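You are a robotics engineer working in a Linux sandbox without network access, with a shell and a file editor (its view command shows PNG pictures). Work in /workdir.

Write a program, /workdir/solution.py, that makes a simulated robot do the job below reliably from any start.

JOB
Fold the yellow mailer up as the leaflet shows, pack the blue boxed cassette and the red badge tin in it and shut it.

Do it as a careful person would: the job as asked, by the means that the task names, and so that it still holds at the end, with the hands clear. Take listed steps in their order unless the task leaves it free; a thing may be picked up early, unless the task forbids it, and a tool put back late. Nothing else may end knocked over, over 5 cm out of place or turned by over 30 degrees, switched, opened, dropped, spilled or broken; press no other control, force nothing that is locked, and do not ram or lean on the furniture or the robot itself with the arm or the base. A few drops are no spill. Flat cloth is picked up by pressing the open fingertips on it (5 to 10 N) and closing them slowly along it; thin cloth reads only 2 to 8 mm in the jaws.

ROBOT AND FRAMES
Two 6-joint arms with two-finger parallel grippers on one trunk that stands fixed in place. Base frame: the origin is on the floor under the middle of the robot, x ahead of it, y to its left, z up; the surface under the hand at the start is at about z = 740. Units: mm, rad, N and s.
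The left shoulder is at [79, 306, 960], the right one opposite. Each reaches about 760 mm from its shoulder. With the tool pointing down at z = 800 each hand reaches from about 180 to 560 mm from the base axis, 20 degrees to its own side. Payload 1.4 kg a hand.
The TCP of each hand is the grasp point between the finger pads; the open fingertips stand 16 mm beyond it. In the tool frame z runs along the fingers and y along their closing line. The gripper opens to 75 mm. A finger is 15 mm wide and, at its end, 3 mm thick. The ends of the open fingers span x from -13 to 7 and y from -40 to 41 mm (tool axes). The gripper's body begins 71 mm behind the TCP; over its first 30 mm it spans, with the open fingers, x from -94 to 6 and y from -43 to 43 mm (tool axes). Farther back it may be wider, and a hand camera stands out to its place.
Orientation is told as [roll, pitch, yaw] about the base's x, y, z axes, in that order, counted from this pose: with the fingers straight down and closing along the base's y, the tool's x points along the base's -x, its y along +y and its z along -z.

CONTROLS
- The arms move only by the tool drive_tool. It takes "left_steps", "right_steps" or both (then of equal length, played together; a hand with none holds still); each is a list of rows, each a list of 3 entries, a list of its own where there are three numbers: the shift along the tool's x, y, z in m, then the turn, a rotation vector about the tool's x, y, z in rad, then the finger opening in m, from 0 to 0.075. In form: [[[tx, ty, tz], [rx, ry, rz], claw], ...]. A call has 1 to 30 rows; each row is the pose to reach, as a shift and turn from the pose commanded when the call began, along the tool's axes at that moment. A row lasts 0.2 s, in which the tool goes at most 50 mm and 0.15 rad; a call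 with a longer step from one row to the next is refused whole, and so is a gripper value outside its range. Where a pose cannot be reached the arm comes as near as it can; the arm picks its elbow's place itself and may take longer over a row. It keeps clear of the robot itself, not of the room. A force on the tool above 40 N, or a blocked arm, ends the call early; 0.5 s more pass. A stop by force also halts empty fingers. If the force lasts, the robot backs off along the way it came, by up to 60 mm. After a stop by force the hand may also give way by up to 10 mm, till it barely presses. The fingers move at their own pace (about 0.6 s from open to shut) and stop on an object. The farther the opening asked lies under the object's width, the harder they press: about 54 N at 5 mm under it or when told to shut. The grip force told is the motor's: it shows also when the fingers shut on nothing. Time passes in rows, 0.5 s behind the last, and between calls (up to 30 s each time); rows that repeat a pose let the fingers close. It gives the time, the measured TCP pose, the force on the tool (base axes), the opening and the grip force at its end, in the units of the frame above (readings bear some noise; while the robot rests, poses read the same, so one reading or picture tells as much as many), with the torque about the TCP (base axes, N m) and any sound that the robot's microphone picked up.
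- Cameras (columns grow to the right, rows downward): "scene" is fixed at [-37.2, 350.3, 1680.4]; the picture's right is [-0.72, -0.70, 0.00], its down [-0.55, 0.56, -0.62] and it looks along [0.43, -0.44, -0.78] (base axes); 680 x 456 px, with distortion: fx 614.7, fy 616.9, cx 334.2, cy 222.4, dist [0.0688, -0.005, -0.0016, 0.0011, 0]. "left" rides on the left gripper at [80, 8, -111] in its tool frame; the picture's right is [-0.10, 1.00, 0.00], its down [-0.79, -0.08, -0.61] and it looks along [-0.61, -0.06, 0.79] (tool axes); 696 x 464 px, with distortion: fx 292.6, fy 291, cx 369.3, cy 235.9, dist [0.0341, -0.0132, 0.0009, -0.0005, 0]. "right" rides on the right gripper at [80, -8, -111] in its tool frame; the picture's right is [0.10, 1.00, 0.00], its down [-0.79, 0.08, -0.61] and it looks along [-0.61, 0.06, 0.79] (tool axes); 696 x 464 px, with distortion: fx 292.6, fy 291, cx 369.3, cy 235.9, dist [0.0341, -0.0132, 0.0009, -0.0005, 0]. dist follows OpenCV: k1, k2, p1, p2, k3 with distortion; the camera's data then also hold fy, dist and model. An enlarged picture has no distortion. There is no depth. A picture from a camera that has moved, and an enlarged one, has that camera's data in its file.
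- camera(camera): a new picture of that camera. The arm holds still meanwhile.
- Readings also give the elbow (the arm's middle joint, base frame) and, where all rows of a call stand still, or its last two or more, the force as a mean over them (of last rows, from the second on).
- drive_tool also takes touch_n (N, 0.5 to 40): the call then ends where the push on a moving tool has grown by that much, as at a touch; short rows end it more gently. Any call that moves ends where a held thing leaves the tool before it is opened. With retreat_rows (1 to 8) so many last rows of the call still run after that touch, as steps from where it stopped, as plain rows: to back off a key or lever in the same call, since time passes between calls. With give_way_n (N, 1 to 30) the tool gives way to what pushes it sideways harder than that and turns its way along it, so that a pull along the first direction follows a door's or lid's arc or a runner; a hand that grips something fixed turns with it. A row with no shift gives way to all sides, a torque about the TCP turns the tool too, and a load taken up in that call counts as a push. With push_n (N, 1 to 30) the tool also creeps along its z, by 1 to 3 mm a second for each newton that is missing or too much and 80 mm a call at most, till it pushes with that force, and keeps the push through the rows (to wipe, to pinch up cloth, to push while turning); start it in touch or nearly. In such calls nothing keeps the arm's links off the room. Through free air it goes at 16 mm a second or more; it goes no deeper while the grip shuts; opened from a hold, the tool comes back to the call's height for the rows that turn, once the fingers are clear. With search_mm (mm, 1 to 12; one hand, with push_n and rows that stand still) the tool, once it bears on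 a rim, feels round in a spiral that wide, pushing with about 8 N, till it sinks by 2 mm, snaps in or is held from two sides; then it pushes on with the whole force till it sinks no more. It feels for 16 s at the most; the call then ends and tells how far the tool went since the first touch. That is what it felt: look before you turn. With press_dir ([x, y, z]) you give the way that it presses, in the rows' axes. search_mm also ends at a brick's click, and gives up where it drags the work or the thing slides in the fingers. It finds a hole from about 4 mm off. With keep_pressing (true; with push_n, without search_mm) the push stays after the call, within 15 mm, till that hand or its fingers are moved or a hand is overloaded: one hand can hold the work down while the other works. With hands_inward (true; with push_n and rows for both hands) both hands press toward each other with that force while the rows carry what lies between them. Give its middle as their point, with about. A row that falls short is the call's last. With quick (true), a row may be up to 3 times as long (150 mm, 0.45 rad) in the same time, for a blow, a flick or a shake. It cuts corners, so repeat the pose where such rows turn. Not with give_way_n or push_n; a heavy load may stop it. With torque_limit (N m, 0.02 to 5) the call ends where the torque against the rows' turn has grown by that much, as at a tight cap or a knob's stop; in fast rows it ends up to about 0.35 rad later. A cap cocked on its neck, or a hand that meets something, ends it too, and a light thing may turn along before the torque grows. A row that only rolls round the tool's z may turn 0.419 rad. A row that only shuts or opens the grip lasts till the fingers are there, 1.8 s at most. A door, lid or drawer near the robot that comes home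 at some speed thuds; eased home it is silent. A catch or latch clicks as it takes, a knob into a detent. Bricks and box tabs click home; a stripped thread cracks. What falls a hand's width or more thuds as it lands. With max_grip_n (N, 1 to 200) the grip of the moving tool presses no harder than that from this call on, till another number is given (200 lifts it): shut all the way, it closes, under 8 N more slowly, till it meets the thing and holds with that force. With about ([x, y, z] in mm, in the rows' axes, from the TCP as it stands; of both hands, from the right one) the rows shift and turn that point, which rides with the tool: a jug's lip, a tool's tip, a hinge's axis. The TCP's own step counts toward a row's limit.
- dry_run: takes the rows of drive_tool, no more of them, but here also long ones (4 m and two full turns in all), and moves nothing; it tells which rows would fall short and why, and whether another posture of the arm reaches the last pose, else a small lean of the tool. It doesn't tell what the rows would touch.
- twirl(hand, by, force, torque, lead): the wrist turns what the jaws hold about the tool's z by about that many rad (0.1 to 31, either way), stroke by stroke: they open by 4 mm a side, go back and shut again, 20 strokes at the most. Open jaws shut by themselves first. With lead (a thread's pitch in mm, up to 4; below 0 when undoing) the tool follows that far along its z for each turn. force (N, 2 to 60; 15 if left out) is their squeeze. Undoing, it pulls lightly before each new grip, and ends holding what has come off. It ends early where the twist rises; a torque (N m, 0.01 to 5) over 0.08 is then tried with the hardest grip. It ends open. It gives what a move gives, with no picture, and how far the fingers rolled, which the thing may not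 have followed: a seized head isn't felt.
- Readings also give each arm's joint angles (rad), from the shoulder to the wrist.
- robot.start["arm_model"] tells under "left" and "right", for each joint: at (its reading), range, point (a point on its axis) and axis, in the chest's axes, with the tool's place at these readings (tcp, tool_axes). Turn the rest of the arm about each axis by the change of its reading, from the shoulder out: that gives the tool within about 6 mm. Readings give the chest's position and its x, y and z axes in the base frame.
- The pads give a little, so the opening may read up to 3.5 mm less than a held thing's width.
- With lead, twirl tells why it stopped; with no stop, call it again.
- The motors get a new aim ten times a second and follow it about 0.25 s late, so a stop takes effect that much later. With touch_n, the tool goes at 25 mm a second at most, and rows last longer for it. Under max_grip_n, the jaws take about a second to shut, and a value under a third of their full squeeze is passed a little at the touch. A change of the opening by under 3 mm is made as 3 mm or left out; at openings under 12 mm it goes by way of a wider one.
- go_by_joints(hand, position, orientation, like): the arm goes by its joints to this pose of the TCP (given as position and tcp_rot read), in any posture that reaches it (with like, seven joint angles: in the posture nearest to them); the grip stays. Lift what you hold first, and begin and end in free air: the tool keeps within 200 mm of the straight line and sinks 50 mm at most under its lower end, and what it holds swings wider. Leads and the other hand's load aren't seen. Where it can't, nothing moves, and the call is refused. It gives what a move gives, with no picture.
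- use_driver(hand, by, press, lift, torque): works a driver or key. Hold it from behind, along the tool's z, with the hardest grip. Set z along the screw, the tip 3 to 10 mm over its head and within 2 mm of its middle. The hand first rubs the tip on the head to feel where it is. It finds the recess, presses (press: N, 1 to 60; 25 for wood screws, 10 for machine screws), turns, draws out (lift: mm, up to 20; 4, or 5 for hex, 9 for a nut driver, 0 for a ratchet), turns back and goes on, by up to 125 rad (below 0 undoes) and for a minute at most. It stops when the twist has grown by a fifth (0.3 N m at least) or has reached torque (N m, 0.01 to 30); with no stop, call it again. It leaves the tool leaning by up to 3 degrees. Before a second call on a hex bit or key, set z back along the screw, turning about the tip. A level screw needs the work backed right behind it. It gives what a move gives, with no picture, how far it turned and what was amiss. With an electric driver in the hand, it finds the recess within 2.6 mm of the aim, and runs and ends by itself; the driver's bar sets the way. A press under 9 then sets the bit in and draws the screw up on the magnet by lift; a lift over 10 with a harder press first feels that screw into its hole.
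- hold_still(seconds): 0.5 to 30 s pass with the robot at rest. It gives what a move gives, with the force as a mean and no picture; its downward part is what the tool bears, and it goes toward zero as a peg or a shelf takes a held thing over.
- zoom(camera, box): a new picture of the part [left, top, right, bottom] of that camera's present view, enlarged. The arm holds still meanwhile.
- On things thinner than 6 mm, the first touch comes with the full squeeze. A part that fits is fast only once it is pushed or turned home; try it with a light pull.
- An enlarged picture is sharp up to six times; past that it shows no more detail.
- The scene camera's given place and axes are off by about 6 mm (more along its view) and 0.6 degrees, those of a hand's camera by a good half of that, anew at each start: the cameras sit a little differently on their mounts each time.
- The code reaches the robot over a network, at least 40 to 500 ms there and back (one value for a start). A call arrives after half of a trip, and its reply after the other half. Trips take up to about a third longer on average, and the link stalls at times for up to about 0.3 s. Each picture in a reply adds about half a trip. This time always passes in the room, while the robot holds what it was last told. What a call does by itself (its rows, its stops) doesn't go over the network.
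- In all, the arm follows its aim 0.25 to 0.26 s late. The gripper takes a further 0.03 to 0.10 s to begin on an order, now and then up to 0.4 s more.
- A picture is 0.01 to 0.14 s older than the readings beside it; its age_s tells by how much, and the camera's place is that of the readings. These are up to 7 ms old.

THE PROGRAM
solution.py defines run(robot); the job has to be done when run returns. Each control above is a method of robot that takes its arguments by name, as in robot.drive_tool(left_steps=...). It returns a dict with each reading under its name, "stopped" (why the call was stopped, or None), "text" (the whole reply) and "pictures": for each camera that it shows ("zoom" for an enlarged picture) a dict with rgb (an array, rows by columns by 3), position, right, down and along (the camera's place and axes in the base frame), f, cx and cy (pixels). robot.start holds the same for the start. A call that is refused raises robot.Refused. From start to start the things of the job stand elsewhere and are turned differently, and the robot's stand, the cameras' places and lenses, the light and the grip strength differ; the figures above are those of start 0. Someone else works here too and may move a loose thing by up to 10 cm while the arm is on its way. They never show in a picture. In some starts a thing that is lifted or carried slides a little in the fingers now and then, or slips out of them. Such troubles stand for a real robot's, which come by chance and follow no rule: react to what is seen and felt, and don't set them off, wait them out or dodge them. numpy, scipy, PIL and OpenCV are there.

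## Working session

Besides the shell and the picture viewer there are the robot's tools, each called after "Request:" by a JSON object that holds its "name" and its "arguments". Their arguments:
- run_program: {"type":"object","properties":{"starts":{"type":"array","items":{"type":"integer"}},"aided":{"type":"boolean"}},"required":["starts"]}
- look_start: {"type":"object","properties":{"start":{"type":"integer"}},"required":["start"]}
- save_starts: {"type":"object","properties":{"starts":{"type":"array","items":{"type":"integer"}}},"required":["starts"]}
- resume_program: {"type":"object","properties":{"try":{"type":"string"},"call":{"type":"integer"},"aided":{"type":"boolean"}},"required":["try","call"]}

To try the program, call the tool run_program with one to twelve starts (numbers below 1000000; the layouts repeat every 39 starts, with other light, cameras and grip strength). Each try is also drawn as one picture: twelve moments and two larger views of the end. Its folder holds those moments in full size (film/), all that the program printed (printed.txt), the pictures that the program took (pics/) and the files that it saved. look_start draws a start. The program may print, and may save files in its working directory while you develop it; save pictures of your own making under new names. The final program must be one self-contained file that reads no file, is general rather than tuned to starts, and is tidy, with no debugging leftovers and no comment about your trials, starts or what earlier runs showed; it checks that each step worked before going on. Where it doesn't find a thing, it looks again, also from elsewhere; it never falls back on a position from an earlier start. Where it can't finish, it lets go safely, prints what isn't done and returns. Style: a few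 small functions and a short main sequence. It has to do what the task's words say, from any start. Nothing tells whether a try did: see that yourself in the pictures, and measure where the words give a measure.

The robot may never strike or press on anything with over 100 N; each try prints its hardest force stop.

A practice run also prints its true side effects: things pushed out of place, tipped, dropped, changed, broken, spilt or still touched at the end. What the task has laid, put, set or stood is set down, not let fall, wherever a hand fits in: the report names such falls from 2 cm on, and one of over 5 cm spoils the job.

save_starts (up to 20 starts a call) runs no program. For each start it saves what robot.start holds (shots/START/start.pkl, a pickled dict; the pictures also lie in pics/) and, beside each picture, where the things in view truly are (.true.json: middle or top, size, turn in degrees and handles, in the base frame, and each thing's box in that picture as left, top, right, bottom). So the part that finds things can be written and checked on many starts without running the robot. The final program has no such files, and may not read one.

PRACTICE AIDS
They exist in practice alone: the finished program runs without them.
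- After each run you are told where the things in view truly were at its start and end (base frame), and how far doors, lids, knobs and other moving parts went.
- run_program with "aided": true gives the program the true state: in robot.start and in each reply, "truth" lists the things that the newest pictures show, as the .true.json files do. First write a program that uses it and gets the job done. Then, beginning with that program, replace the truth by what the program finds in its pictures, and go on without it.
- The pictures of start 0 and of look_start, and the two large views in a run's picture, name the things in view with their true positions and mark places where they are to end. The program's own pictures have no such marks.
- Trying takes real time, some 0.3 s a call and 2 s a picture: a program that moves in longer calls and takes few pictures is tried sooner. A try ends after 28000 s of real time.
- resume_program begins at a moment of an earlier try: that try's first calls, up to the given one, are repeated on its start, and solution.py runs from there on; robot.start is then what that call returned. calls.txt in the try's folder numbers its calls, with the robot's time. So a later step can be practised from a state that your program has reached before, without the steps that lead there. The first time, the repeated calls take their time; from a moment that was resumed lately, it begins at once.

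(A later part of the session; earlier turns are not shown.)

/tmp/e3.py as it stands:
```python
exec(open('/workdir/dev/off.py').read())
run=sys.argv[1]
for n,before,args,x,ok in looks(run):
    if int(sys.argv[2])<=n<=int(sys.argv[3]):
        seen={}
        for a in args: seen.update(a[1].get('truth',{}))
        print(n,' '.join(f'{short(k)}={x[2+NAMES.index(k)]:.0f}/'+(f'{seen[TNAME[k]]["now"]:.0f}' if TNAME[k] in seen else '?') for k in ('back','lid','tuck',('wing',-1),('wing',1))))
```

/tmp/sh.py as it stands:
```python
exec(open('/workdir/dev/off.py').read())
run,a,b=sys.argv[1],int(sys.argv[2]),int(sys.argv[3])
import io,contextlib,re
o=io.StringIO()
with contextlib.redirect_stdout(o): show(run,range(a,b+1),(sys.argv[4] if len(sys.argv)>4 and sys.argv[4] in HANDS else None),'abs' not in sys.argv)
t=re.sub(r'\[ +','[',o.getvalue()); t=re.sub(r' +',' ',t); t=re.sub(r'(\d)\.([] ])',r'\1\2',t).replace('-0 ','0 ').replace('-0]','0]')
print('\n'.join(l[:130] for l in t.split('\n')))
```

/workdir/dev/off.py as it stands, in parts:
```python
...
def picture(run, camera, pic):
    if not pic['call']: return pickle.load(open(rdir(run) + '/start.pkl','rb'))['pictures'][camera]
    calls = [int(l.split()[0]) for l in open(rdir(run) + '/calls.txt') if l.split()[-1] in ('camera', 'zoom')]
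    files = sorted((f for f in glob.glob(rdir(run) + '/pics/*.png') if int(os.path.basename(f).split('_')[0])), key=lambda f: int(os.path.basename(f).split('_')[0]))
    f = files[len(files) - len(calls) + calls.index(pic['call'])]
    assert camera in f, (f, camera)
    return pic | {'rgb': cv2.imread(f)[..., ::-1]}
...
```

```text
truly, at the start (base frame, mm): yellow mailer middle [394.0, -43.0, 741.0], turned -81.0 degrees; blue boxed cassette middle [457.0, 252.0, 783.0], turned -89.0 degrees; yellow mailer inside top [398.0, -42.0, 743.0], turned -81.0 degrees; red badge tin middle [470.0, -392.0, 749.0], turned -168.0 degrees; yellow mailer right front ear middle [327.0, -158.0, 741.0], turned to -0.0 degrees (shut 90.0, open 0.0); yellow mailer left front ear middle [296.0, 47.0, 741.0], turned to -0.0 degrees (shut 90.0, open 0.0); yellow mailer left wall top middle [372.0, 103.0, 741.0], turned to 0.0 degrees (shut 90.0, open 0.0); yellow mailer left outer wall middle [377.0, 70.0, 741.0], turned to -0.0 degrees (shut 90.0, open 0.0); yellow mailer right outer wall middle [411.0, -156.0, 741.0], turned to -0.0 degrees (shut 90.0, open 0.0); yellow mailer left inner wall middle [367.0, 136.0, 741.0], turned to 0.0 degrees (shut 90.0, open 0.0); yellow mailer right wall top middle [416.0, -189.0, 741.0], turned to 0.0 degrees (shut 90.0, open 0.0); yellow mailer right inner wall middle [421.0, -222.0, 741.0], turned to 0.0 degrees (shut 90.0, open 0.0); yellow mailer front wall middle [311.0, -56.0, 741.0], turned to 0.0 degrees (shut 90.0, open 0.0); yellow mailer left back ear middle [460.0, 72.0, 741.0], turned to 0.0 degrees (shut 90.0, open 0.0); yellow mailer right back ear middle [492.0, -133.0, 741.0], turned to 0.0 degrees (shut 90.0, open 0.0);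 yellow mailer back wall middle [478.0, -30.0, 741.0], turned to -0.0 degrees (shut 90.0, open 0.0)
truly, at the end (base frame, mm): yellow mailer left wall top middle [377.0, 81.0, 802.0], turned to 92.6 degrees (shut 90.0, open 0.0); yellow mailer right wall top middle [376.0, -80.0, 803.0], turned to 87.8 degrees (shut 90.0, open 0.0); yellow mailer left outer wall middle [377.0, 84.0, 772.0], turned to 89.6 degrees (shut 90.0, open 0.0); yellow mailer right outer wall middle [376.0, -83.0, 772.0], turned to 89.5 degrees (shut 90.0, open 0.0); yellow mailer left inner wall middle [377.0, 77.0, 772.0], turned to 86.7 degrees (shut 90.0, open 0.0); yellow mailer left lid wing middle [378.0, 70.0, 778.0], turned to 96.8 degrees (shut 90.0, open 0.0); yellow mailer right inner wall middle [376.0, -76.0, 773.0], turned to 91.5 degrees (shut 90.0, open 0.0); yellow mailer right lid wing middle [377.0, -69.0, 778.0], turned to 97.6 degrees (shut 90.0, open 0.0); cassette stand middle [458.0, 252.0, 750.0], turned -89.0 degrees; yellow mailer lid middle [377.0, 0.0, 800.0], turned to 91.4 degrees (shut 90.0, open 0.0); yellow mailer front wall middle [322.0, 1.0, 772.0], turned to 89.3 degrees (shut 90.0, open 0.0); yellow mailer tuck flap middle [325.0, 1.0, 771.0], turned to 88.1 degrees (shut 90.0, open 0.0); yellow mailer back wall middle [430.0, 0.0, 772.0], turned to 91.1 degrees (shut 90.0, open 0.0)
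truly, parts that move: yellow mailer right front ear turns from 90 (shut) to 0 (open) degrees: -0 at the start, -26 to 159.6 on the way, 89.5 at the end; yellow mailer left front ear turns from 90 (shut) to 0 (open) degrees: -0 at the start, -26 to 158.4 on the way, 89.5 at the end; yellow mailer left wall top turns from 90 (shut) to 0 (open) degrees: 0 at the start, -0.5 to 98.6 on the way, 92.6 at the end; yellow mailer left outer wall turns from 90 (shut) to 0 (open) degrees: -0 at the start, -0.1 to 90.7 on the way, 89.6 at the end; yellow mailer right outer wall turns from 90 (shut) to 0 (open) degrees: -0 at the start, -0.1 to 90.7 on the way, 89.5 at the end; yellow mailer left inner wall turns from 90 (shut) to 0 (open) degrees: 0 at the start, 0 to 104 on the way, 86.7 at the end; yellow mailer right wall top turns from 90 (shut) to 0 (open) degrees: 0 at the start, -1.5 to 98.5 on the way, 87.8 at the end; yellow mailer right inner wall turns from 90 (shut) to 0 (open) degrees: 0 at the start, 0 to 107.2 on the way, 91.5 at the end
DONE 1187.6

start 16: the program ran to its end; ended at 1122 s after 627 calls; force stops 0; side effects: none; picture: runs/064_start16/film.png
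truly, at the start (base frame, mm): yellow mailer middle [447.0, 15.0, 741.0], turned -74.0 degrees; blue boxed cassette middle [453.0, 312.0, 783.0], turned -89.0 degrees; yellow mailer inside top [451.0, 17.0, 743.0], turned -74.0 degrees; red badge tin middle [429.0, -327.0, 749.0], turned 153.0 degrees; yellow mailer right front ear middle [396.0, -108.0, 741.0], turned to -0.0 degrees (shut 90.0, open 0.0); yellow mailer front wall middle [366.0, -8.0, 741.0], turned to 0.0 degrees (shut 90.0, open 0.0); yellow mailer right outer wall middle [479.0, -94.0, 741.0], turned to -0.0 degrees (shut 90.0, open 0.0); yellow mailer right wall top middle [489.0, -126.0, 741.0], turned to 0.0 degrees (shut 90.0, open 0.0); yellow mailer right inner wall middle [498.0, -158.0, 741.0], turned to 0.0 degrees (shut 90.0, open 0.0); yellow mailer left front ear middle [338.0, 91.0, 741.0], turned to -0.0 degrees (shut 90.0, open 0.0); yellow mailer right back ear middle [556.0, -60.0, 741.0], turned to 0.0 degrees (shut 90.0, open 0.0); yellow mailer left outer wall middle [414.0, 125.0, 741.0], turned to -0.0 degrees (shut 90.0, open 0.0); yellow mailer back wall middle [528.0, 39.0, 741.0], turned to -0.0 degrees (shut 90.0, open 0.0); yellow mailer left wall top middle [405.0, 157.0, 741.0], turned to 0.0 degrees (shut 90.0, open 0.0); cassette stand middle [453.0, 312.0, 750.0], turned -89.0 degrees; yellow mailer left back ear middle [497.0, 138.0, 741.0], turned to 0.0 degrees (shut 90.0, open 0.0)
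truly, at the end (base frame, mm): yellow mailer right wall top middle [382.0, -71.0, 803.0], turned to 88.2 degrees (shut 90.0, open 0.0); yellow mailer left wall top middle [379.0, 90.0, 803.0], turned to 85.4 degrees (shut 90.0, open 0.0); yellow mailer left outer wall middle [379.0, 93.0, 772.0], turned to 89.6 degrees (shut 90.0, open 0.0); yellow mailer right outer wall middle [382.0, -74.0, 772.0], turned to 89.6 degrees (shut 90.0, open 0.0); yellow mailer left inner wall middle [379.0, 86.0, 773.0], turned to 93.9 degrees (shut 90.0, open 0.0); yellow mailer right inner wall middle [382.0, -67.0, 773.0], turned to 91.3 degrees (shut 90.0, open 0.0); yellow mailer right lid wing middle [383.0, -60.0, 778.0], turned to 96.2 degrees (shut 90.0, open 0.0); yellow mailer left lid wing middle [380.0, 79.0, 778.0], turned to 95.8 degrees (shut 90.0, open 0.0); yellow mailer lid middle [381.0, 10.0, 800.0], turned to 91.4 degrees (shut 90.0, open 0.0); cassette stand middle [454.0, 312.0, 750.0], turned -89.0 degrees; yellow mailer front wall middle [326.0, 9.0, 772.0], turned to 89.3 degrees (shut 90.0, open 0.0); yellow mailer tuck flap middle [329.0, 9.0, 771.0], turned to 88.2 degrees (shut 90.0, open 0.0); yellow mailer back wall middle [434.0, 11.0, 772.0], turned to 91.2 degrees (shut 90.0, open 0.0)
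truly, parts that move: yellow mailer right front ear turns from 90 (shut) to 0 (open) degrees: -0 at the start, -29.8 to 157.5 on the way, 89.5 at the end; yellow mailer front wall turns from 90 (shut) to 0 (open) degrees: 0 at the start, 0 to 147.4 on the way, 89.3 at the end; yellow mailer right outer wall turns from 90 (shut) to 0 (open) degrees: -0 at the start, -0.1 to 90.7 on the way, 89.6 at the end; yellow mailer right wall top turns from 90 (shut) to 0 (open) degrees: 0 at the start, -1.1 to 99.5 on the way, 88.2 at the end; yellow mailer right inner wall turns from 90 (shut) to 0 (open) degrees: 0 at the start, 0 to 105.4 on the way, 91.3 at the end; yellow mailer left front ear turns from 90 (shut) to 0 (open) degrees: -0 at the start, -29.8 to 160.4 on the way, 89.5 at the end; yellow mailer right back ear turns from 90 (shut) to 0 (open) degrees: 0 at the start, -54 to 154.1 on the way, 89.5 at the end; yellow mailer left outer wall turns from 90 (shut) to 0 (open) degrees: -0 at the start, -0.1 to 90.7 on the way, 89.6 at the end
DONE 1121.2

start 18: the program ran to its end; ended at 1244 s after 652 calls; force stops 0; side effects: none; picture: runs/064_start18/film.png
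truly, at the start (base frame, mm): yellow mailer middle [389.0, -47.0, 741.0], turned -106.0 degrees; blue boxed cassette middle [413.0, 271.0, 783.0], turned -92.0 degrees; yellow mailer inside top [393.0, -48.0, 743.0], turned -106.0 degrees; red badge tin middle [386.0, -360.0, 749.0], turned 164.0 degrees; yellow mailer left front ear middle [338.0, 76.0, 741.0], turned to -0.0 degrees (shut 90.0, open 0.0); yellow mailer left outer wall middle [421.0, 63.0, 741.0], turned to -0.0 degrees (shut 90.0, open 0.0); yellow mailer left wall top middle [430.0, 95.0, 741.0], turned to 0.0 degrees (shut 90.0, open 0.0); yellow mailer front wall middle [308.0, -23.0, 741.0], turned to 0.0 degrees (shut 90.0, open 0.0); yellow mailer left inner wall middle [440.0, 127.0, 741.0], turned to 0.0 degrees (shut 90.0, open 0.0); yellow mailer right front ear middle [280.0, -123.0, 741.0], turned to -0.0 degrees (shut 90.0, open 0.0); yellow mailer right outer wall middle [357.0, -156.0, 741.0], turned to -0.0 degrees (shut 90.0, open 0.0); yellow mailer right wall top middle [347.0, -189.0, 741.0], turned to 0.0 degrees (shut 90.0, open 0.0); yellow mailer right inner wall middle [338.0, -221.0, 741.0], turned to 0.0 degrees (shut 90.0, open 0.0); yellow mailer left back ear middle [498.0, 29.0, 741.0], turned to 0.0 degrees (shut 90.0, open 0.0); yellow mailer right back ear middle [439.0, -170.0, 741.0], turned to 0.0 degrees (shut 90.0, open 0.0); cassette stand middle [413.0, 271.0, 750.0], turned -92.0 degrees
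truly, at the end (base frame, mm): yellow mailer middle [377.0, -2.0, 741.0], turned -90.0 degrees; yellow mailer right wall top middle [377.0, -82.0, 803.0], turned to 89.1 degrees (shut 90.0, open 0.0); yellow mailer left wall top middle [378.0, 79.0, 803.0], turned to 87.7 degrees (shut 90.0, open 0.0); yellow mailer right outer wall middle [377.0, -85.0, 772.0], turned to 89.5 degrees (shut 90.0, open 0.0); yellow mailer left outer wall middle [378.0, 82.0, 772.0], turned to 89.5 degrees (shut 90.0, open 0.0); yellow mailer right inner wall middle [377.0, -78.0, 773.0], turned to 90.2 degrees (shut 90.0, open 0.0); yellow mailer left inner wall middle [378.0, 75.0, 773.0], turned to 91.7 degrees (shut 90.0, open 0.0); yellow mailer right lid wing middle [378.0, -71.0, 778.0], turned to 97.6 degrees (shut 90.0, open 0.0); yellow mailer left lid wing middle [379.0, 67.0, 778.0], turned to 97.7 degrees (shut 90.0, open 0.0); cassette stand middle [414.0, 271.0, 750.0], turned -92.0 degrees; yellow mailer lid middle [377.0, -2.0, 800.0], turned to 91.3 degrees (shut 90.0, open 0.0); yellow mailer front wall middle [323.0, -1.0, 772.0], turned to 89.2 degrees (shut 90.0, open 0.0); yellow mailer tuck flap middle [326.0, -1.0, 771.0], turned to 88.3 degrees (shut 90.0, open 0.0); yellow mailer back wall middle [431.0, -2.0, 772.0], turned to 91.2 degrees (shut 90.0, open 0.0)
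truly, parts that move: yellow mailer left front ear turns from 90 (shut) to 0 (open) degrees: -0 at the start, -22 to 159.4 on the way, 89.5 at the end; yellow mailer left outer wall turns from 90 (shut) to 0 (open) degrees: -0 at the start, -0.2 to 90.6 on the way, 89.5 at the end; yellow mailer left wall top turns from 90 (shut) to 0 (open) degrees: 0 at the start, -0.9 to 98.7 on the way, 87.7 at the end; yellow mailer front wall turns from 90 (shut) to 0 (open) degrees: 0 at the start, 0 to 144.2 on the way, 89.2 at the end; yellow mailer left inner wall turns from 90 (shut) to 0 (open) degrees: 0 at the start, 0 to 106.2 on the way, 91.7 at the end; yellow mailer right front ear turns from 90 (shut) to 0 (open) degrees: -0 at the start, -22 to 158.1 on the way, 89.5 at the end; yellow mailer right outer wall turns from 90 (shut) to 0 (open) degrees: -0 at the start, -0.1 to 90.9 on the way, 89.5 at the end; yellow mailer right wall top turns from 90 (shut) to 0 (open) degrees: 0 at the start, -0.6 to 100.1 on the way, 89.1 at the end
DONE 1243.0

start 58: the program ran to its end; ended at 1258 s after 655 calls; force stops 0; side effects: none; picture: runs/064_start58/film.png
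truly, at the start (base frame, mm): yellow mailer middle [392.0, 98.0, 741.0], turned -156.0 degrees; blue boxed cassette middle [422.0, 346.0, 783.0], turned -88.0 degrees; yellow mailer inside top [393.0, 95.0, 743.0], turned -156.0 degrees; red badge tin middle [379.0, -292.0, 749.0], turned 176.0 degrees; yellow mailer right back ear middle [330.0, -19.0, 741.0], turned to 0.0 degrees (shut 90.0, open 0.0); yellow mailer right inner wall middle [225.0, 26.0, 741.0], turned to -0.0 degrees (shut 90.0, open 0.0); yellow mailer right lid wing middle [372.0, -93.0, 741.0], turned to 0.0 degrees (shut 90.0, open 0.0); yellow mailer right wall top middle [256.0, 39.0, 741.0], turned to -0.0 degrees (shut 90.0, open 0.0); yellow mailer right outer wall middle [287.0, 53.0, 741.0], turned to -0.0 degrees (shut 90.0, open 0.0); yellow mailer right front ear middle [263.0, 133.0, 741.0], turned to -0.0 degrees (shut 90.0, open 0.0); yellow mailer front wall middle [358.0, 176.0, 741.0], turned to 0.0 degrees (shut 90.0, open 0.0); yellow mailer back wall middle [425.0, 21.0, 741.0], turned to -0.0 degrees (shut 90.0, open 0.0); yellow mailer lid middle [458.0, -55.0, 741.0], turned to -0.0 degrees (shut 90.0, open 0.0); yellow mailer left front ear middle [453.0, 216.0, 741.0], turned to -0.0 degrees (shut 90.0, open 0.0); yellow mailer tuck flap middle [490.0, -128.0, 741.0], turned to -0.0 degrees (shut 90.0, open 0.0); yellow mailer left outer wall middle [496.0, 144.0, 741.0], turned to -0.0 degrees (shut 90.0, open 0.0)
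truly, at the end (base frame, mm): yellow mailer right wall top middle [389.0, -71.0, 803.0], turned to 87.9 degrees (shut 90.0, open 0.0); yellow mailer left wall top middle [392.0, 89.0, 803.0], turned to 87.3 degrees (shut 90.0, open 0.0); yellow mailer right outer wall middle [389.0, -74.0, 772.0], turned to 89.6 degrees (shut 90.0, open 0.0); yellow mailer left outer wall middle [392.0, 93.0, 772.0], turned to 89.6 degrees (shut 90.0, open 0.0); yellow mailer right inner wall middle [389.0, -67.0, 773.0], turned to 91.6 degrees (shut 90.0, open 0.0); yellow mailer right lid wing middle [390.0, -60.0, 778.0], turned to 96.2 degrees (shut 90.0, open 0.0); yellow mailer left inner wall middle [392.0, 86.0, 773.0], turned to 92.0 degrees (shut 90.0, open 0.0); yellow mailer left lid wing middle [393.0, 79.0, 778.0], turned to 95.5 degrees (shut 90.0, open 0.0); yellow mailer lid middle [391.0, 9.0, 800.0], turned to 91.4 degrees (shut 90.0, open 0.0); yellow mailer front wall middle [336.0, 10.0, 772.0], turned to 89.3 degrees (shut 90.0, open 0.0); yellow mailer tuck flap middle [339.0, 10.0, 771.0], turned to 88.1 degrees (shut 90.0, open 0.0); cassette stand middle [423.0, 346.0, 750.0], turned -88.0 degrees; yellow mailer back wall middle [444.0, 8.0, 772.0], turned to 91.1 degrees (shut 90.0, open 0.0)
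truly, parts that move: yellow mailer right back ear turns from 90 (shut) to 0 (open) degrees: 0 at the start, -48.7 to 155.9 on the way, 89.5 at the end; yellow mailer right inner wall turns from 90 (shut) to 0 (open) degrees: -0 at the start, -0 to 106 on the way, 91.6 at the end; yellow mailer right lid wing turns from 90 (shut) to 0 (open) degrees: 0 at the start, -0.2 to 162.6 on the way, 96.2 at the end; yellow mailer right wall top turns from 90 (shut) to 0 (open) degrees: -0 at the start, -0.8 to 98.6 on the way, 87.9 at the end; yellow mailer right outer wall turns from 90 (shut) to 0 (open) degrees: -0 at the start, -0.1 to 90.7 on the way, 89.6 at the end; yellow mailer right front ear turns from 90 (shut) to 0 (open) degrees: -0 at the start, -27.9 to 158.1 on the way, 89.5 at the end; yellow mailer front wall turns from 90 (shut) to 0 (open) degrees: 0 at the start, 0 to 147 on the way, 89.3 at the end; yellow mailer back wall turns from 90 (shut) to 0 (open) degrees: -0 at the start, -0.1 to 152 on the way, 91.1 at the end
DONE 1257.2
```

```bash
cd /workdir; cp -r dev bak/dev_064; for s in 39 40 2 42 43 7 49 11 53 16 18 58; do echo "== $s"; grep -E "PROBLEM|FORCE|NOT FOUND|REFUSED|out of reach|thud" runs/064_start$s/log.txt | cut -c1-190; done; ./lg 064:7 "bending the left wing" 200
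```

```text
== 39
== 40
   [161] row 4 (right hand): FORCE 40 N  | 
== 2
== 42
== 43
== 7
   [44]  | left hand out of reach, approached as far as the arm can: row 1 (row 1: the arm would meet the robot's body; short by 1.0 mm and 0.0 rad)
   [45]  | left hand out of reach, approached as far as the arm can: row 1 (row 1: the arm would meet the robot's body; short by 0.0 mm and 0.0 rad)
[660] look lr NOT FOUND [5, 8, 19, 34] 2s box [387.   1. -92.] err [ 13. -70. -44.] TILT 19 lid 88/11! tuck 88/52!
[660] PROBLEM the mailer does not look as it should survey:810 < lower_lid:1566 < shut_lid:1577 t=1215.7
[667] look lr NOT FOUND [9, 9, 19, 33] 2s box [387.   1. -92.] err [ 13. -70. -44.] TILT 19 lid 88/11! tuck 88/53!
[668] look lr NOT FOUND [22, 28, 23, 28] 2s box [392.  96. -37.] err [18. 25. 11.] TILT 19 lid 88/11! tuck 88/53!
   [677] row 2 (right hand): FORCE 44 N  | 
[677] PROBLEM stopped in row 2 (right hand): the force on the tool passed  settle:747 < come_down:824 < hold_wall:1238 < carry_box:1256 < shut_lid:1575 t=1245.2
[691] PROBLEM the fingers missed the wall hold_wall:1241 < carry_box:1256 < shut_lid:1575 t=1267.1
   [705] row 2 (right hand): FORCE 48 N  | 
[705] PROBLEM stopped in row 2 (right hand): the force on the tool passed  settle:747 < come_down:824 < hold_wall:1238 < carry_box:1256 < shut_lid:1575 t=1287.6
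[721] PROBLEM the fingers missed the wall hold_wall:1241 < carry_box:1256 < shut_lid:1575 t=1313.0
== 49
== 11
== 53
== 16
== 18
== 58
   [44]  | left hand out of reach, approached as far as the arm can: row 9 (row 9: the arm would meet the robot's body; short by 4.0 mm and 0.0 rad)
   [45]  | left hand out of reach, approached as far as the arm can: row 1 (row 1: the arm would meet the robot's body; short by 20.0 mm and 0.052 rad)
   [46]  | left hand out of reach, approached as far as the arm can: row 1 (row 1: the arm would meet the robot's body; short by 13.0 mm and 0.035 rad)
[555] STEP bending the left wing t=1010.1
[560] look l [78, 14] 1s box [387 -1 -91] err [2 8 1]
[566] twisted l tips [69 68 114 68 74 114] lead [-1 0 -1] F [-4 6 0] gap 5.5 winL=93 topL=86
[570] look lr [83] 0s box [389 -1 -91] err [3 8 1] lid -23/-25 winL 48/48
[577] squeezed l tips [61 38 113 76 38 106] lead [2 -1 2] F [3 -0 1] gap 15.8 winL=162 topL=86
[581] look lr [81] 0s box [388 -1 -91] err [1 8 1] winL 96/97
[585] STEP bending the right wing t=1077.4
[591] look r [78, 13] 0s box [388 0 -91] err [2 9 2]
[597] twisted r tips [67 -74 115 67 -69 114] lead [-0 0 -1] F [-2 -4 -1] gap 5.3 winR=94 topL=86 innL=95
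[601] look lr [77, 76, 77, 78] 4s box [393 -1 -91] err [6 8 2] lid -22/-25 winR 55/49
[608] squeezed r tips [75 -40 109 61 -40 115] lead [1 1 -0] F [-2 -1 1] gap 15.1 lid=-26 winR=163 topL=86 innL=95
[612] look lr [78, 78, 77, 77] 4s box [391 1 -91] err [4 10 2] lid -26/-28 winR 99/97
[616] STEP shutting the lid t=1151.5
[619] look lr [82] 1s box [390 -0 -91] err [3 9 2] winR 99/97 winL 96/97
[624] look l [88] 0s box [387 1 -92] err [5 9 2]
[650] cupped l tips [-25 -20 72 17 -20 95] lead [-36 -1 -23] F [5 3 14] gap 47.5 lid=48 tuck=76 topL=86
[652] low l tips [-36 -24 73 34 -23 86] lead [-42 5 -15] F [0 4 12] gap 70.6 lid=38 tuck=89 topL=86
[654] shut l tips [-35 -24 73 34 -23 86] lead [-42 5 -15] F [5 1 14] gap 70.6 lid=38 tuck=89 topL=86
[660] look lr NOT FOUND [5, 8, 19, 34] 2s box [387 1 -92] err [13 -70 -44] TILT 19 lid 88/11! tuck 88/52!
[660] PROBLEM the mailer does not look as it should survey:810 < lower_lid:1566 < shut_lid:1577 t=1215.7
[667] look lr NOT FOUND [9, 9, 19, 33] 2s box [387 1 -92] err [13 -70 -44] TILT 19 lid 88/11! tuck 88/53!
[668] look lr NOT FOUND [22, 28, 23, 28] 2s box [392 96 -37] err [18 25 11] TILT 19 lid 88/11! tuck 88/53!
[671] look lr [81] 2s box [373 81 -45] err [2 12 3] lid 19/18 tuck 54/54
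[674] look lr [71, 70] 2s box [371 78 -46] err [0 9 2] winR 96/96 winL 95/96
 [677] row 2 (right hand): FORCE 44 N | 
[677] PROBLEM stopped in row 2 (right hand): the force on the tool passed settle:747 < come_down:824 < hold_wall:1238 < carry_box:1256 < shut_lid:1575 t=1245.2
[685] look lr [17, 71] 1s box [394 137 -41] err [2 10 3] tuck 52/67!
[688] look lr [64, 64] 2s box [390 136 -42] err [-2 9 2] tuck 52/67! winR 97/96 winL 96/96
[691] PROBLEM the fingers missed the wall hold_wall:1241 < carry_box:1256 < shut_lid:1575 t=1267.1
[699] look lr [68, 68] 1s box [394 139 -44] err [-1 9 1] tuck 64/67
[702] look lr [68, 68] 2s box [394 141 -43] err [-1 11 2] winR 97/96 winL 95/96
 [705] row 2 (right hand): FORCE 48 N | 
[705] PROBLEM stopped in row 2 (right hand): the force on the tool passed settle:747 < come_down:824 < hold_wall:1238 < carry_box:1256 < shut_lid:1575 t=1287.6
[713] look lr [64, 65] 1s box [393 140 -44] err [-3 10 1]
[716] look lr [70, 71] 2s box [394 141 -43] err [-2 11 2] winR 97/96 winL 94/96
[721] PROBLEM the fingers missed the wall hold_wall:1241 < carry_box:1256 < shut_lid:1575 t=1313.0
Stopped: the fingers missed the wall. Not done: shutting the lid
```

View /workdir/runs/064_start16/film.png

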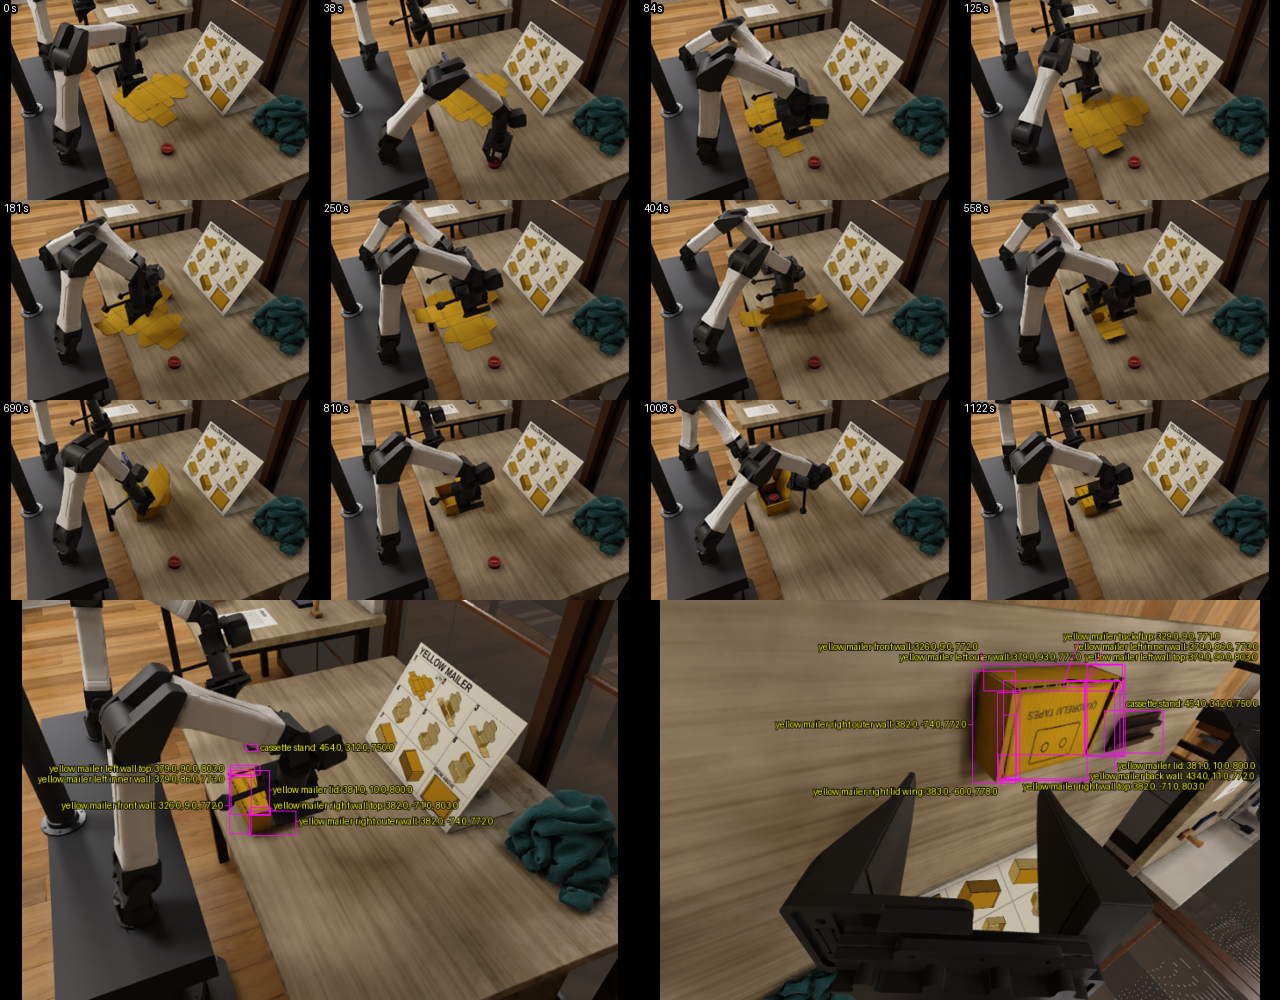

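```bash
cd /workdir; python3 /tmp/sh.py 064:7 620 655 2>&1 | cut -c1-150; for s in 39 40 2 42 43 49 11 53 16 18 58; do echo -n "$s "; grep -E "cupped" runs/064_start$s/log.txt | sed -E 's/\. / /g; s/ +/ /g; s/ (top|inn)[LR]=[0-9]+//g' | cut -c1-150; done; python3 /tmp/e3.py 064:7 610 660
```

```text
620 r tips [55 -163 100 55 -163 100] lead [5 3 1] [2 -2 1] F [-6 2 1] 
621 r tips [74 -35 25 74 -35 25] lead [1 2 -1] [1 0 -1] F [-10 0 4] 
622 r tips [76 -34 24 76 -34 24] lead [-1 2 -1] [1 0 0] F [-10 0 3] 
623 r tips [54 -34 20 54 -34 20] lead [1 2 4] [0 0 0] F [10 0 -5] 
625 l tips [102 -4 241 123 -25 261] lead [5 0 3] [1 -2 0] F [-7 7 -3] 
626 l tips [123 -19 222 144 -40 242] lead [4 1 2] [0 -1 0] F [-7 7 -3] 
627 l tips [127 -19 223 148 -40 244] lead [2 1 0] [0 -1 0] F [-7 8 -2] 
628 l tips [117 -18 212 138 -40 233] lead [-4 0 -4] [0 1 0] F [2 1 0] 
628 r tips [57 -34 18 57 -34 18] lead [0 1 2] [0 0 0] F [6 0 -3] 
629 l tips [106 -19 211 125 -41 232] lead [-8 1 -9] [0 2 0] F [6 -4 5] 
629 r tips [58 -34 18 58 -34 18] lead [0 1 3] [0 0 0] F [-1 -1 -3] 
630 l tips [91 -19 203 111 -41 224] lead [-10 2 -11] [0 3 0] F [6 -5 5] 
630 r tips [57 -34 18 57 -34 18] lead [0 1 4] [0 0 0] F [1 -1 -3] 
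631 l tips [74 -19 187 94 -40 208] lead [-6 3 -7] [0 2 0] F [5 -6 4] 
631 r tips [58 -34 19 58 -34 19] lead [0 1 4] [0 0 0] F [1 0 -4] 
632 l tips [69 -19 177 89 -40 197] lead [-5 3 -5] [0 2 0] F [4 -5 3] 
632 r tips [58 -34 19 58 -34 19] lead [0 1 4] [0 0 0] F [1 1 -4] 
633 l tips [60 -17 177 87 -39 202] lead [-9 2 -8] [0 3 0] F [1 0 1] 
633 r tips [58 -33 21 58 -33 21] lead [-1 1 3] [0 0 0] F [8 0 -4] 
634 l tips [44 -15 172 78 -37 199] lead [-8 -1 -9] [0 3 0] F [-4 6 1] 
634 r tips [57 -29 28 57 -29 28] lead [0 2 5] [0 0 0] F [9 0 -4] 
635 l tips [34 -16 166 76 -36 195] lead [-8 -2 -9] [-1 3 0] F [-4 7 1] 
635 r tips [57 -21 39 57 -21 39] lead [0 1 5] [0 0 0] F [5 0 -5] 
636 l tips [24 -18 159 77 -33 181] lead [-7 -2 -6] [-1 2 0] F [-6 6 1] 
636 r tips [57 -18 47 57 -18 47] lead [0 2 5] [0 0 0] F [1 -1 -4] 
637 l tips [7 -20 152 70 -29 164] lead [-5 1 -3] [0 2 1] F [-7 7 0] 
637 r tips [57 -17 48 57 -17 48] lead [-1 2 4] [0 0 0] F [5 0 -4] 
638 l tips [-2 -18 148 70 -19 148] lead [-5 1 -2] [0 2 1] F [-7 6 -2] 
638 r tips [57 -17 48 57 -17 48] lead [-1 1 3] [0 0 0] F [4 0 -4] 
639 l tips [-12 -15 141 50 -16 139] lead [0 -2 3] [-1 0 1] F [10 -7 2] 
639 r tips [54 -18 48 54 -18 48] lead [2 2 3] [0 0 0] F [10 0 -4] 
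640 l tips [-16 -18 140 38 -19 139] lead [1 -1 2] [0 -1 1] F [9 -8 1] 
640 r tips [58 -16 50 58 -16 50] lead [0 1 0] [0 0 0] F [-5 -2 1] 
641 l tips [-19 -18 135 27 -19 135] lead [0 -1 2] [0 0 1] F [9 -7 0] 
641 r tips [57 -17 49 57 -17 49] lead [0 0 -1] [0 0 0] F [1 -1 2] 
642 l tips [-26 -17 127 19 -17 128] lead [1 -2 2] [-1 -1 0] F [7 -6 1] 
642 r tips [57 -17 48 57 -17 48] lead [0 1 -2] [0 0 0] F [-3 0 2] 
643 l tips [-30 -17 118 15 -18 122] lead [1 -2 2] [0 -1 1] F [7 -6 -1] 
643 r tips [56 -17 47 56 -17 47] lead [0 0 -1] [0 0 0] F [2 -1 1] 
644 l tips [-34 -17 108 11 -18 115] lead [1 -2 3] [-1 0 1] F [6 -6 1] 
644 r tips [56 -17 47 56 -17 47] lead [1 0 -1] [0 0 0] F [3 -1 1] 
645 l tips [-35 -17 102 10 -18 112] lead [-1 -3 0] [-1 0 1] F [4 -6 2] 
645 r tips [57 -18 47 57 -18 47] lead [1 1 -1] [0 0 0] F [-3 -1 1] 
646 l tips [-34 -17 97 11 -18 109] lead [-5 -3 -5] [-1 1 1] F [3 -1 8] 
646 r tips [57 -18 47 57 -18 47] lead [1 1 -1] [0 0 0] F [-3 0 1] 
647 l tips [-30 -16 91 15 -17 106] lead [-14 -4 -13] [-1 4 0] F [-1 1 16] 
647 r tips [56 -17 48 56 -17 48] lead [1 0 -1] [0 0 0] F [0 -1 0] 
648 l tips [-26 -18 80 17 -19 99] lead [-25 -3 -17] [-1 7 0] F [1 5 13] 
648 r tips [58 -17 48 58 -17 48] lead [0 0 -1] [0 0 0] F [-9 -1 2] 
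649 l tips [-25 -20 72 17 -20 95] lead [-36 -1 -23] [-1 10 -1] F [5 3 14] 
649 r tips [58 -17 48 58 -17 48] lead [-1 0 -1] [0 0 0] F [1 1 1] 
651 l tips [-36 -24 73 34 -23 86] lead [-42 5 -15] [0 11 -1] F [0 4 12] 
653 l tips [-35 -24 73 34 -23 86] lead [-42 5 -15] [0 11 -1] F [5 1 14] 12 
655 l tips [-76 -18 117 -7 -18 125] lead [-1 0 3] [0 0 0] F [3 -3 -2] 

39 [670] cupped l tips [-42 -18 70 1 -18 82.] lead [ 8 -1 -0.] F [ 1 -5 3.] gap 45.1 lid=74 tuck=113
40 [639] cupped l tips [-42 -18 71 -0 -18 83.] lead [ 9 -4 0.] F [-4 1 5.] gap 43.5 lid=75 tuck=115
2 [607] cupped l tips [-43 -17 71 -0 -17 83.] lead [ 7 -4 -2.] F [-3 0 9.] gap 44.9 lid=72 tuck=118
42 [631] cupped l tips [-44 -17 70 -0 -17 83.] lead [ 6 -5 -1.] F [-0 -2 6.] gap 45.0 lid=73 tuck=120
43 [607] cupped l tips [-43 -17 70 1 -17 82.] lead [10 -0 0.] F [-3 -1 5.] gap 45.1 lid=76 tuck=114
49 [642] cupped l tips [-43 -18 69 1 -18 80.] lead [13 -6 2.] F [-1 -3 5.] gap 45.4 lid=79 tuck=115
11 [618] cupped l tips [-43 -18 68 0 -18 80.] lead [10 -2 2.] F [-1 -3 6.] gap 45.5 lid=77 tuck=115
53 [617] cupped l tips [-44 -17 69 -0 -18 81.] lead [10 -4 -0.] F [-5 0 8.] gap 45.2 lid=75 tuck=112
16 [606] cupped l tips [-43 -18 69 0 -18 82.] lead [ 5 -2 -2.] F [-3 -0 7.] gap 45.1 lid=74 tuck=117
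18 [631] cupped l tips [-42 -18 68 1 -19 80.] lead [10 -3 3.] F [-1 -3 5.] gap 45.1 lid=77 tuck=115
58 [633] cupped l tips [-43 -17 68 -0 -18 82.] lead [ 1 -2 -2.] F [-1 1 5.] gap 45.4 lid=70 tuck=127
612 back=89/90 lid=-26/-28 tuck=20/? winL=95/97 winR=99/97
619 back=89/? lid=-27/? tuck=20/? winL=96/97 winR=99/97
624 back=89/90 lid=-27/-28 tuck=20/? winL=96/? winR=99/97
660 back=89/90 lid=88/11 tuck=88/52 winL=96/96 winR=99/96
```

```bash
cd /workdir; cat > /tmp/pic.py <<'E'
exec(open('/workdir/dev/off.py').read())
ims=[]
for a in sys.argv[1:]:
    run,n,cam=a.rsplit(':',2)
    im=picture(run,{'l':'left','r':'right'}[cam],{'call':int(n)})['rgb']
    ims.append((255*(im/255)**0.7).astype(np.uint8)[...,::-1])
if len(ims)%2: ims.append(ims[0]*0)
cv2.imwrite('/tmp/o.jpg',np.vstack([np.hstack(ims[i:i+2]) for i in range(0,len(ims),2)]))
E
python3 /tmp/pic.py 064:7:624:l 064:7:650:l 064:7:652:l 064:16:606:l 064:7:659:l 064:7:660:r; grep -n "heard" runs/064_start7/log.txt | tail -5
```

```text
87:   [429]  | heard: click, click
99:   [484]  | heard: click, click
```

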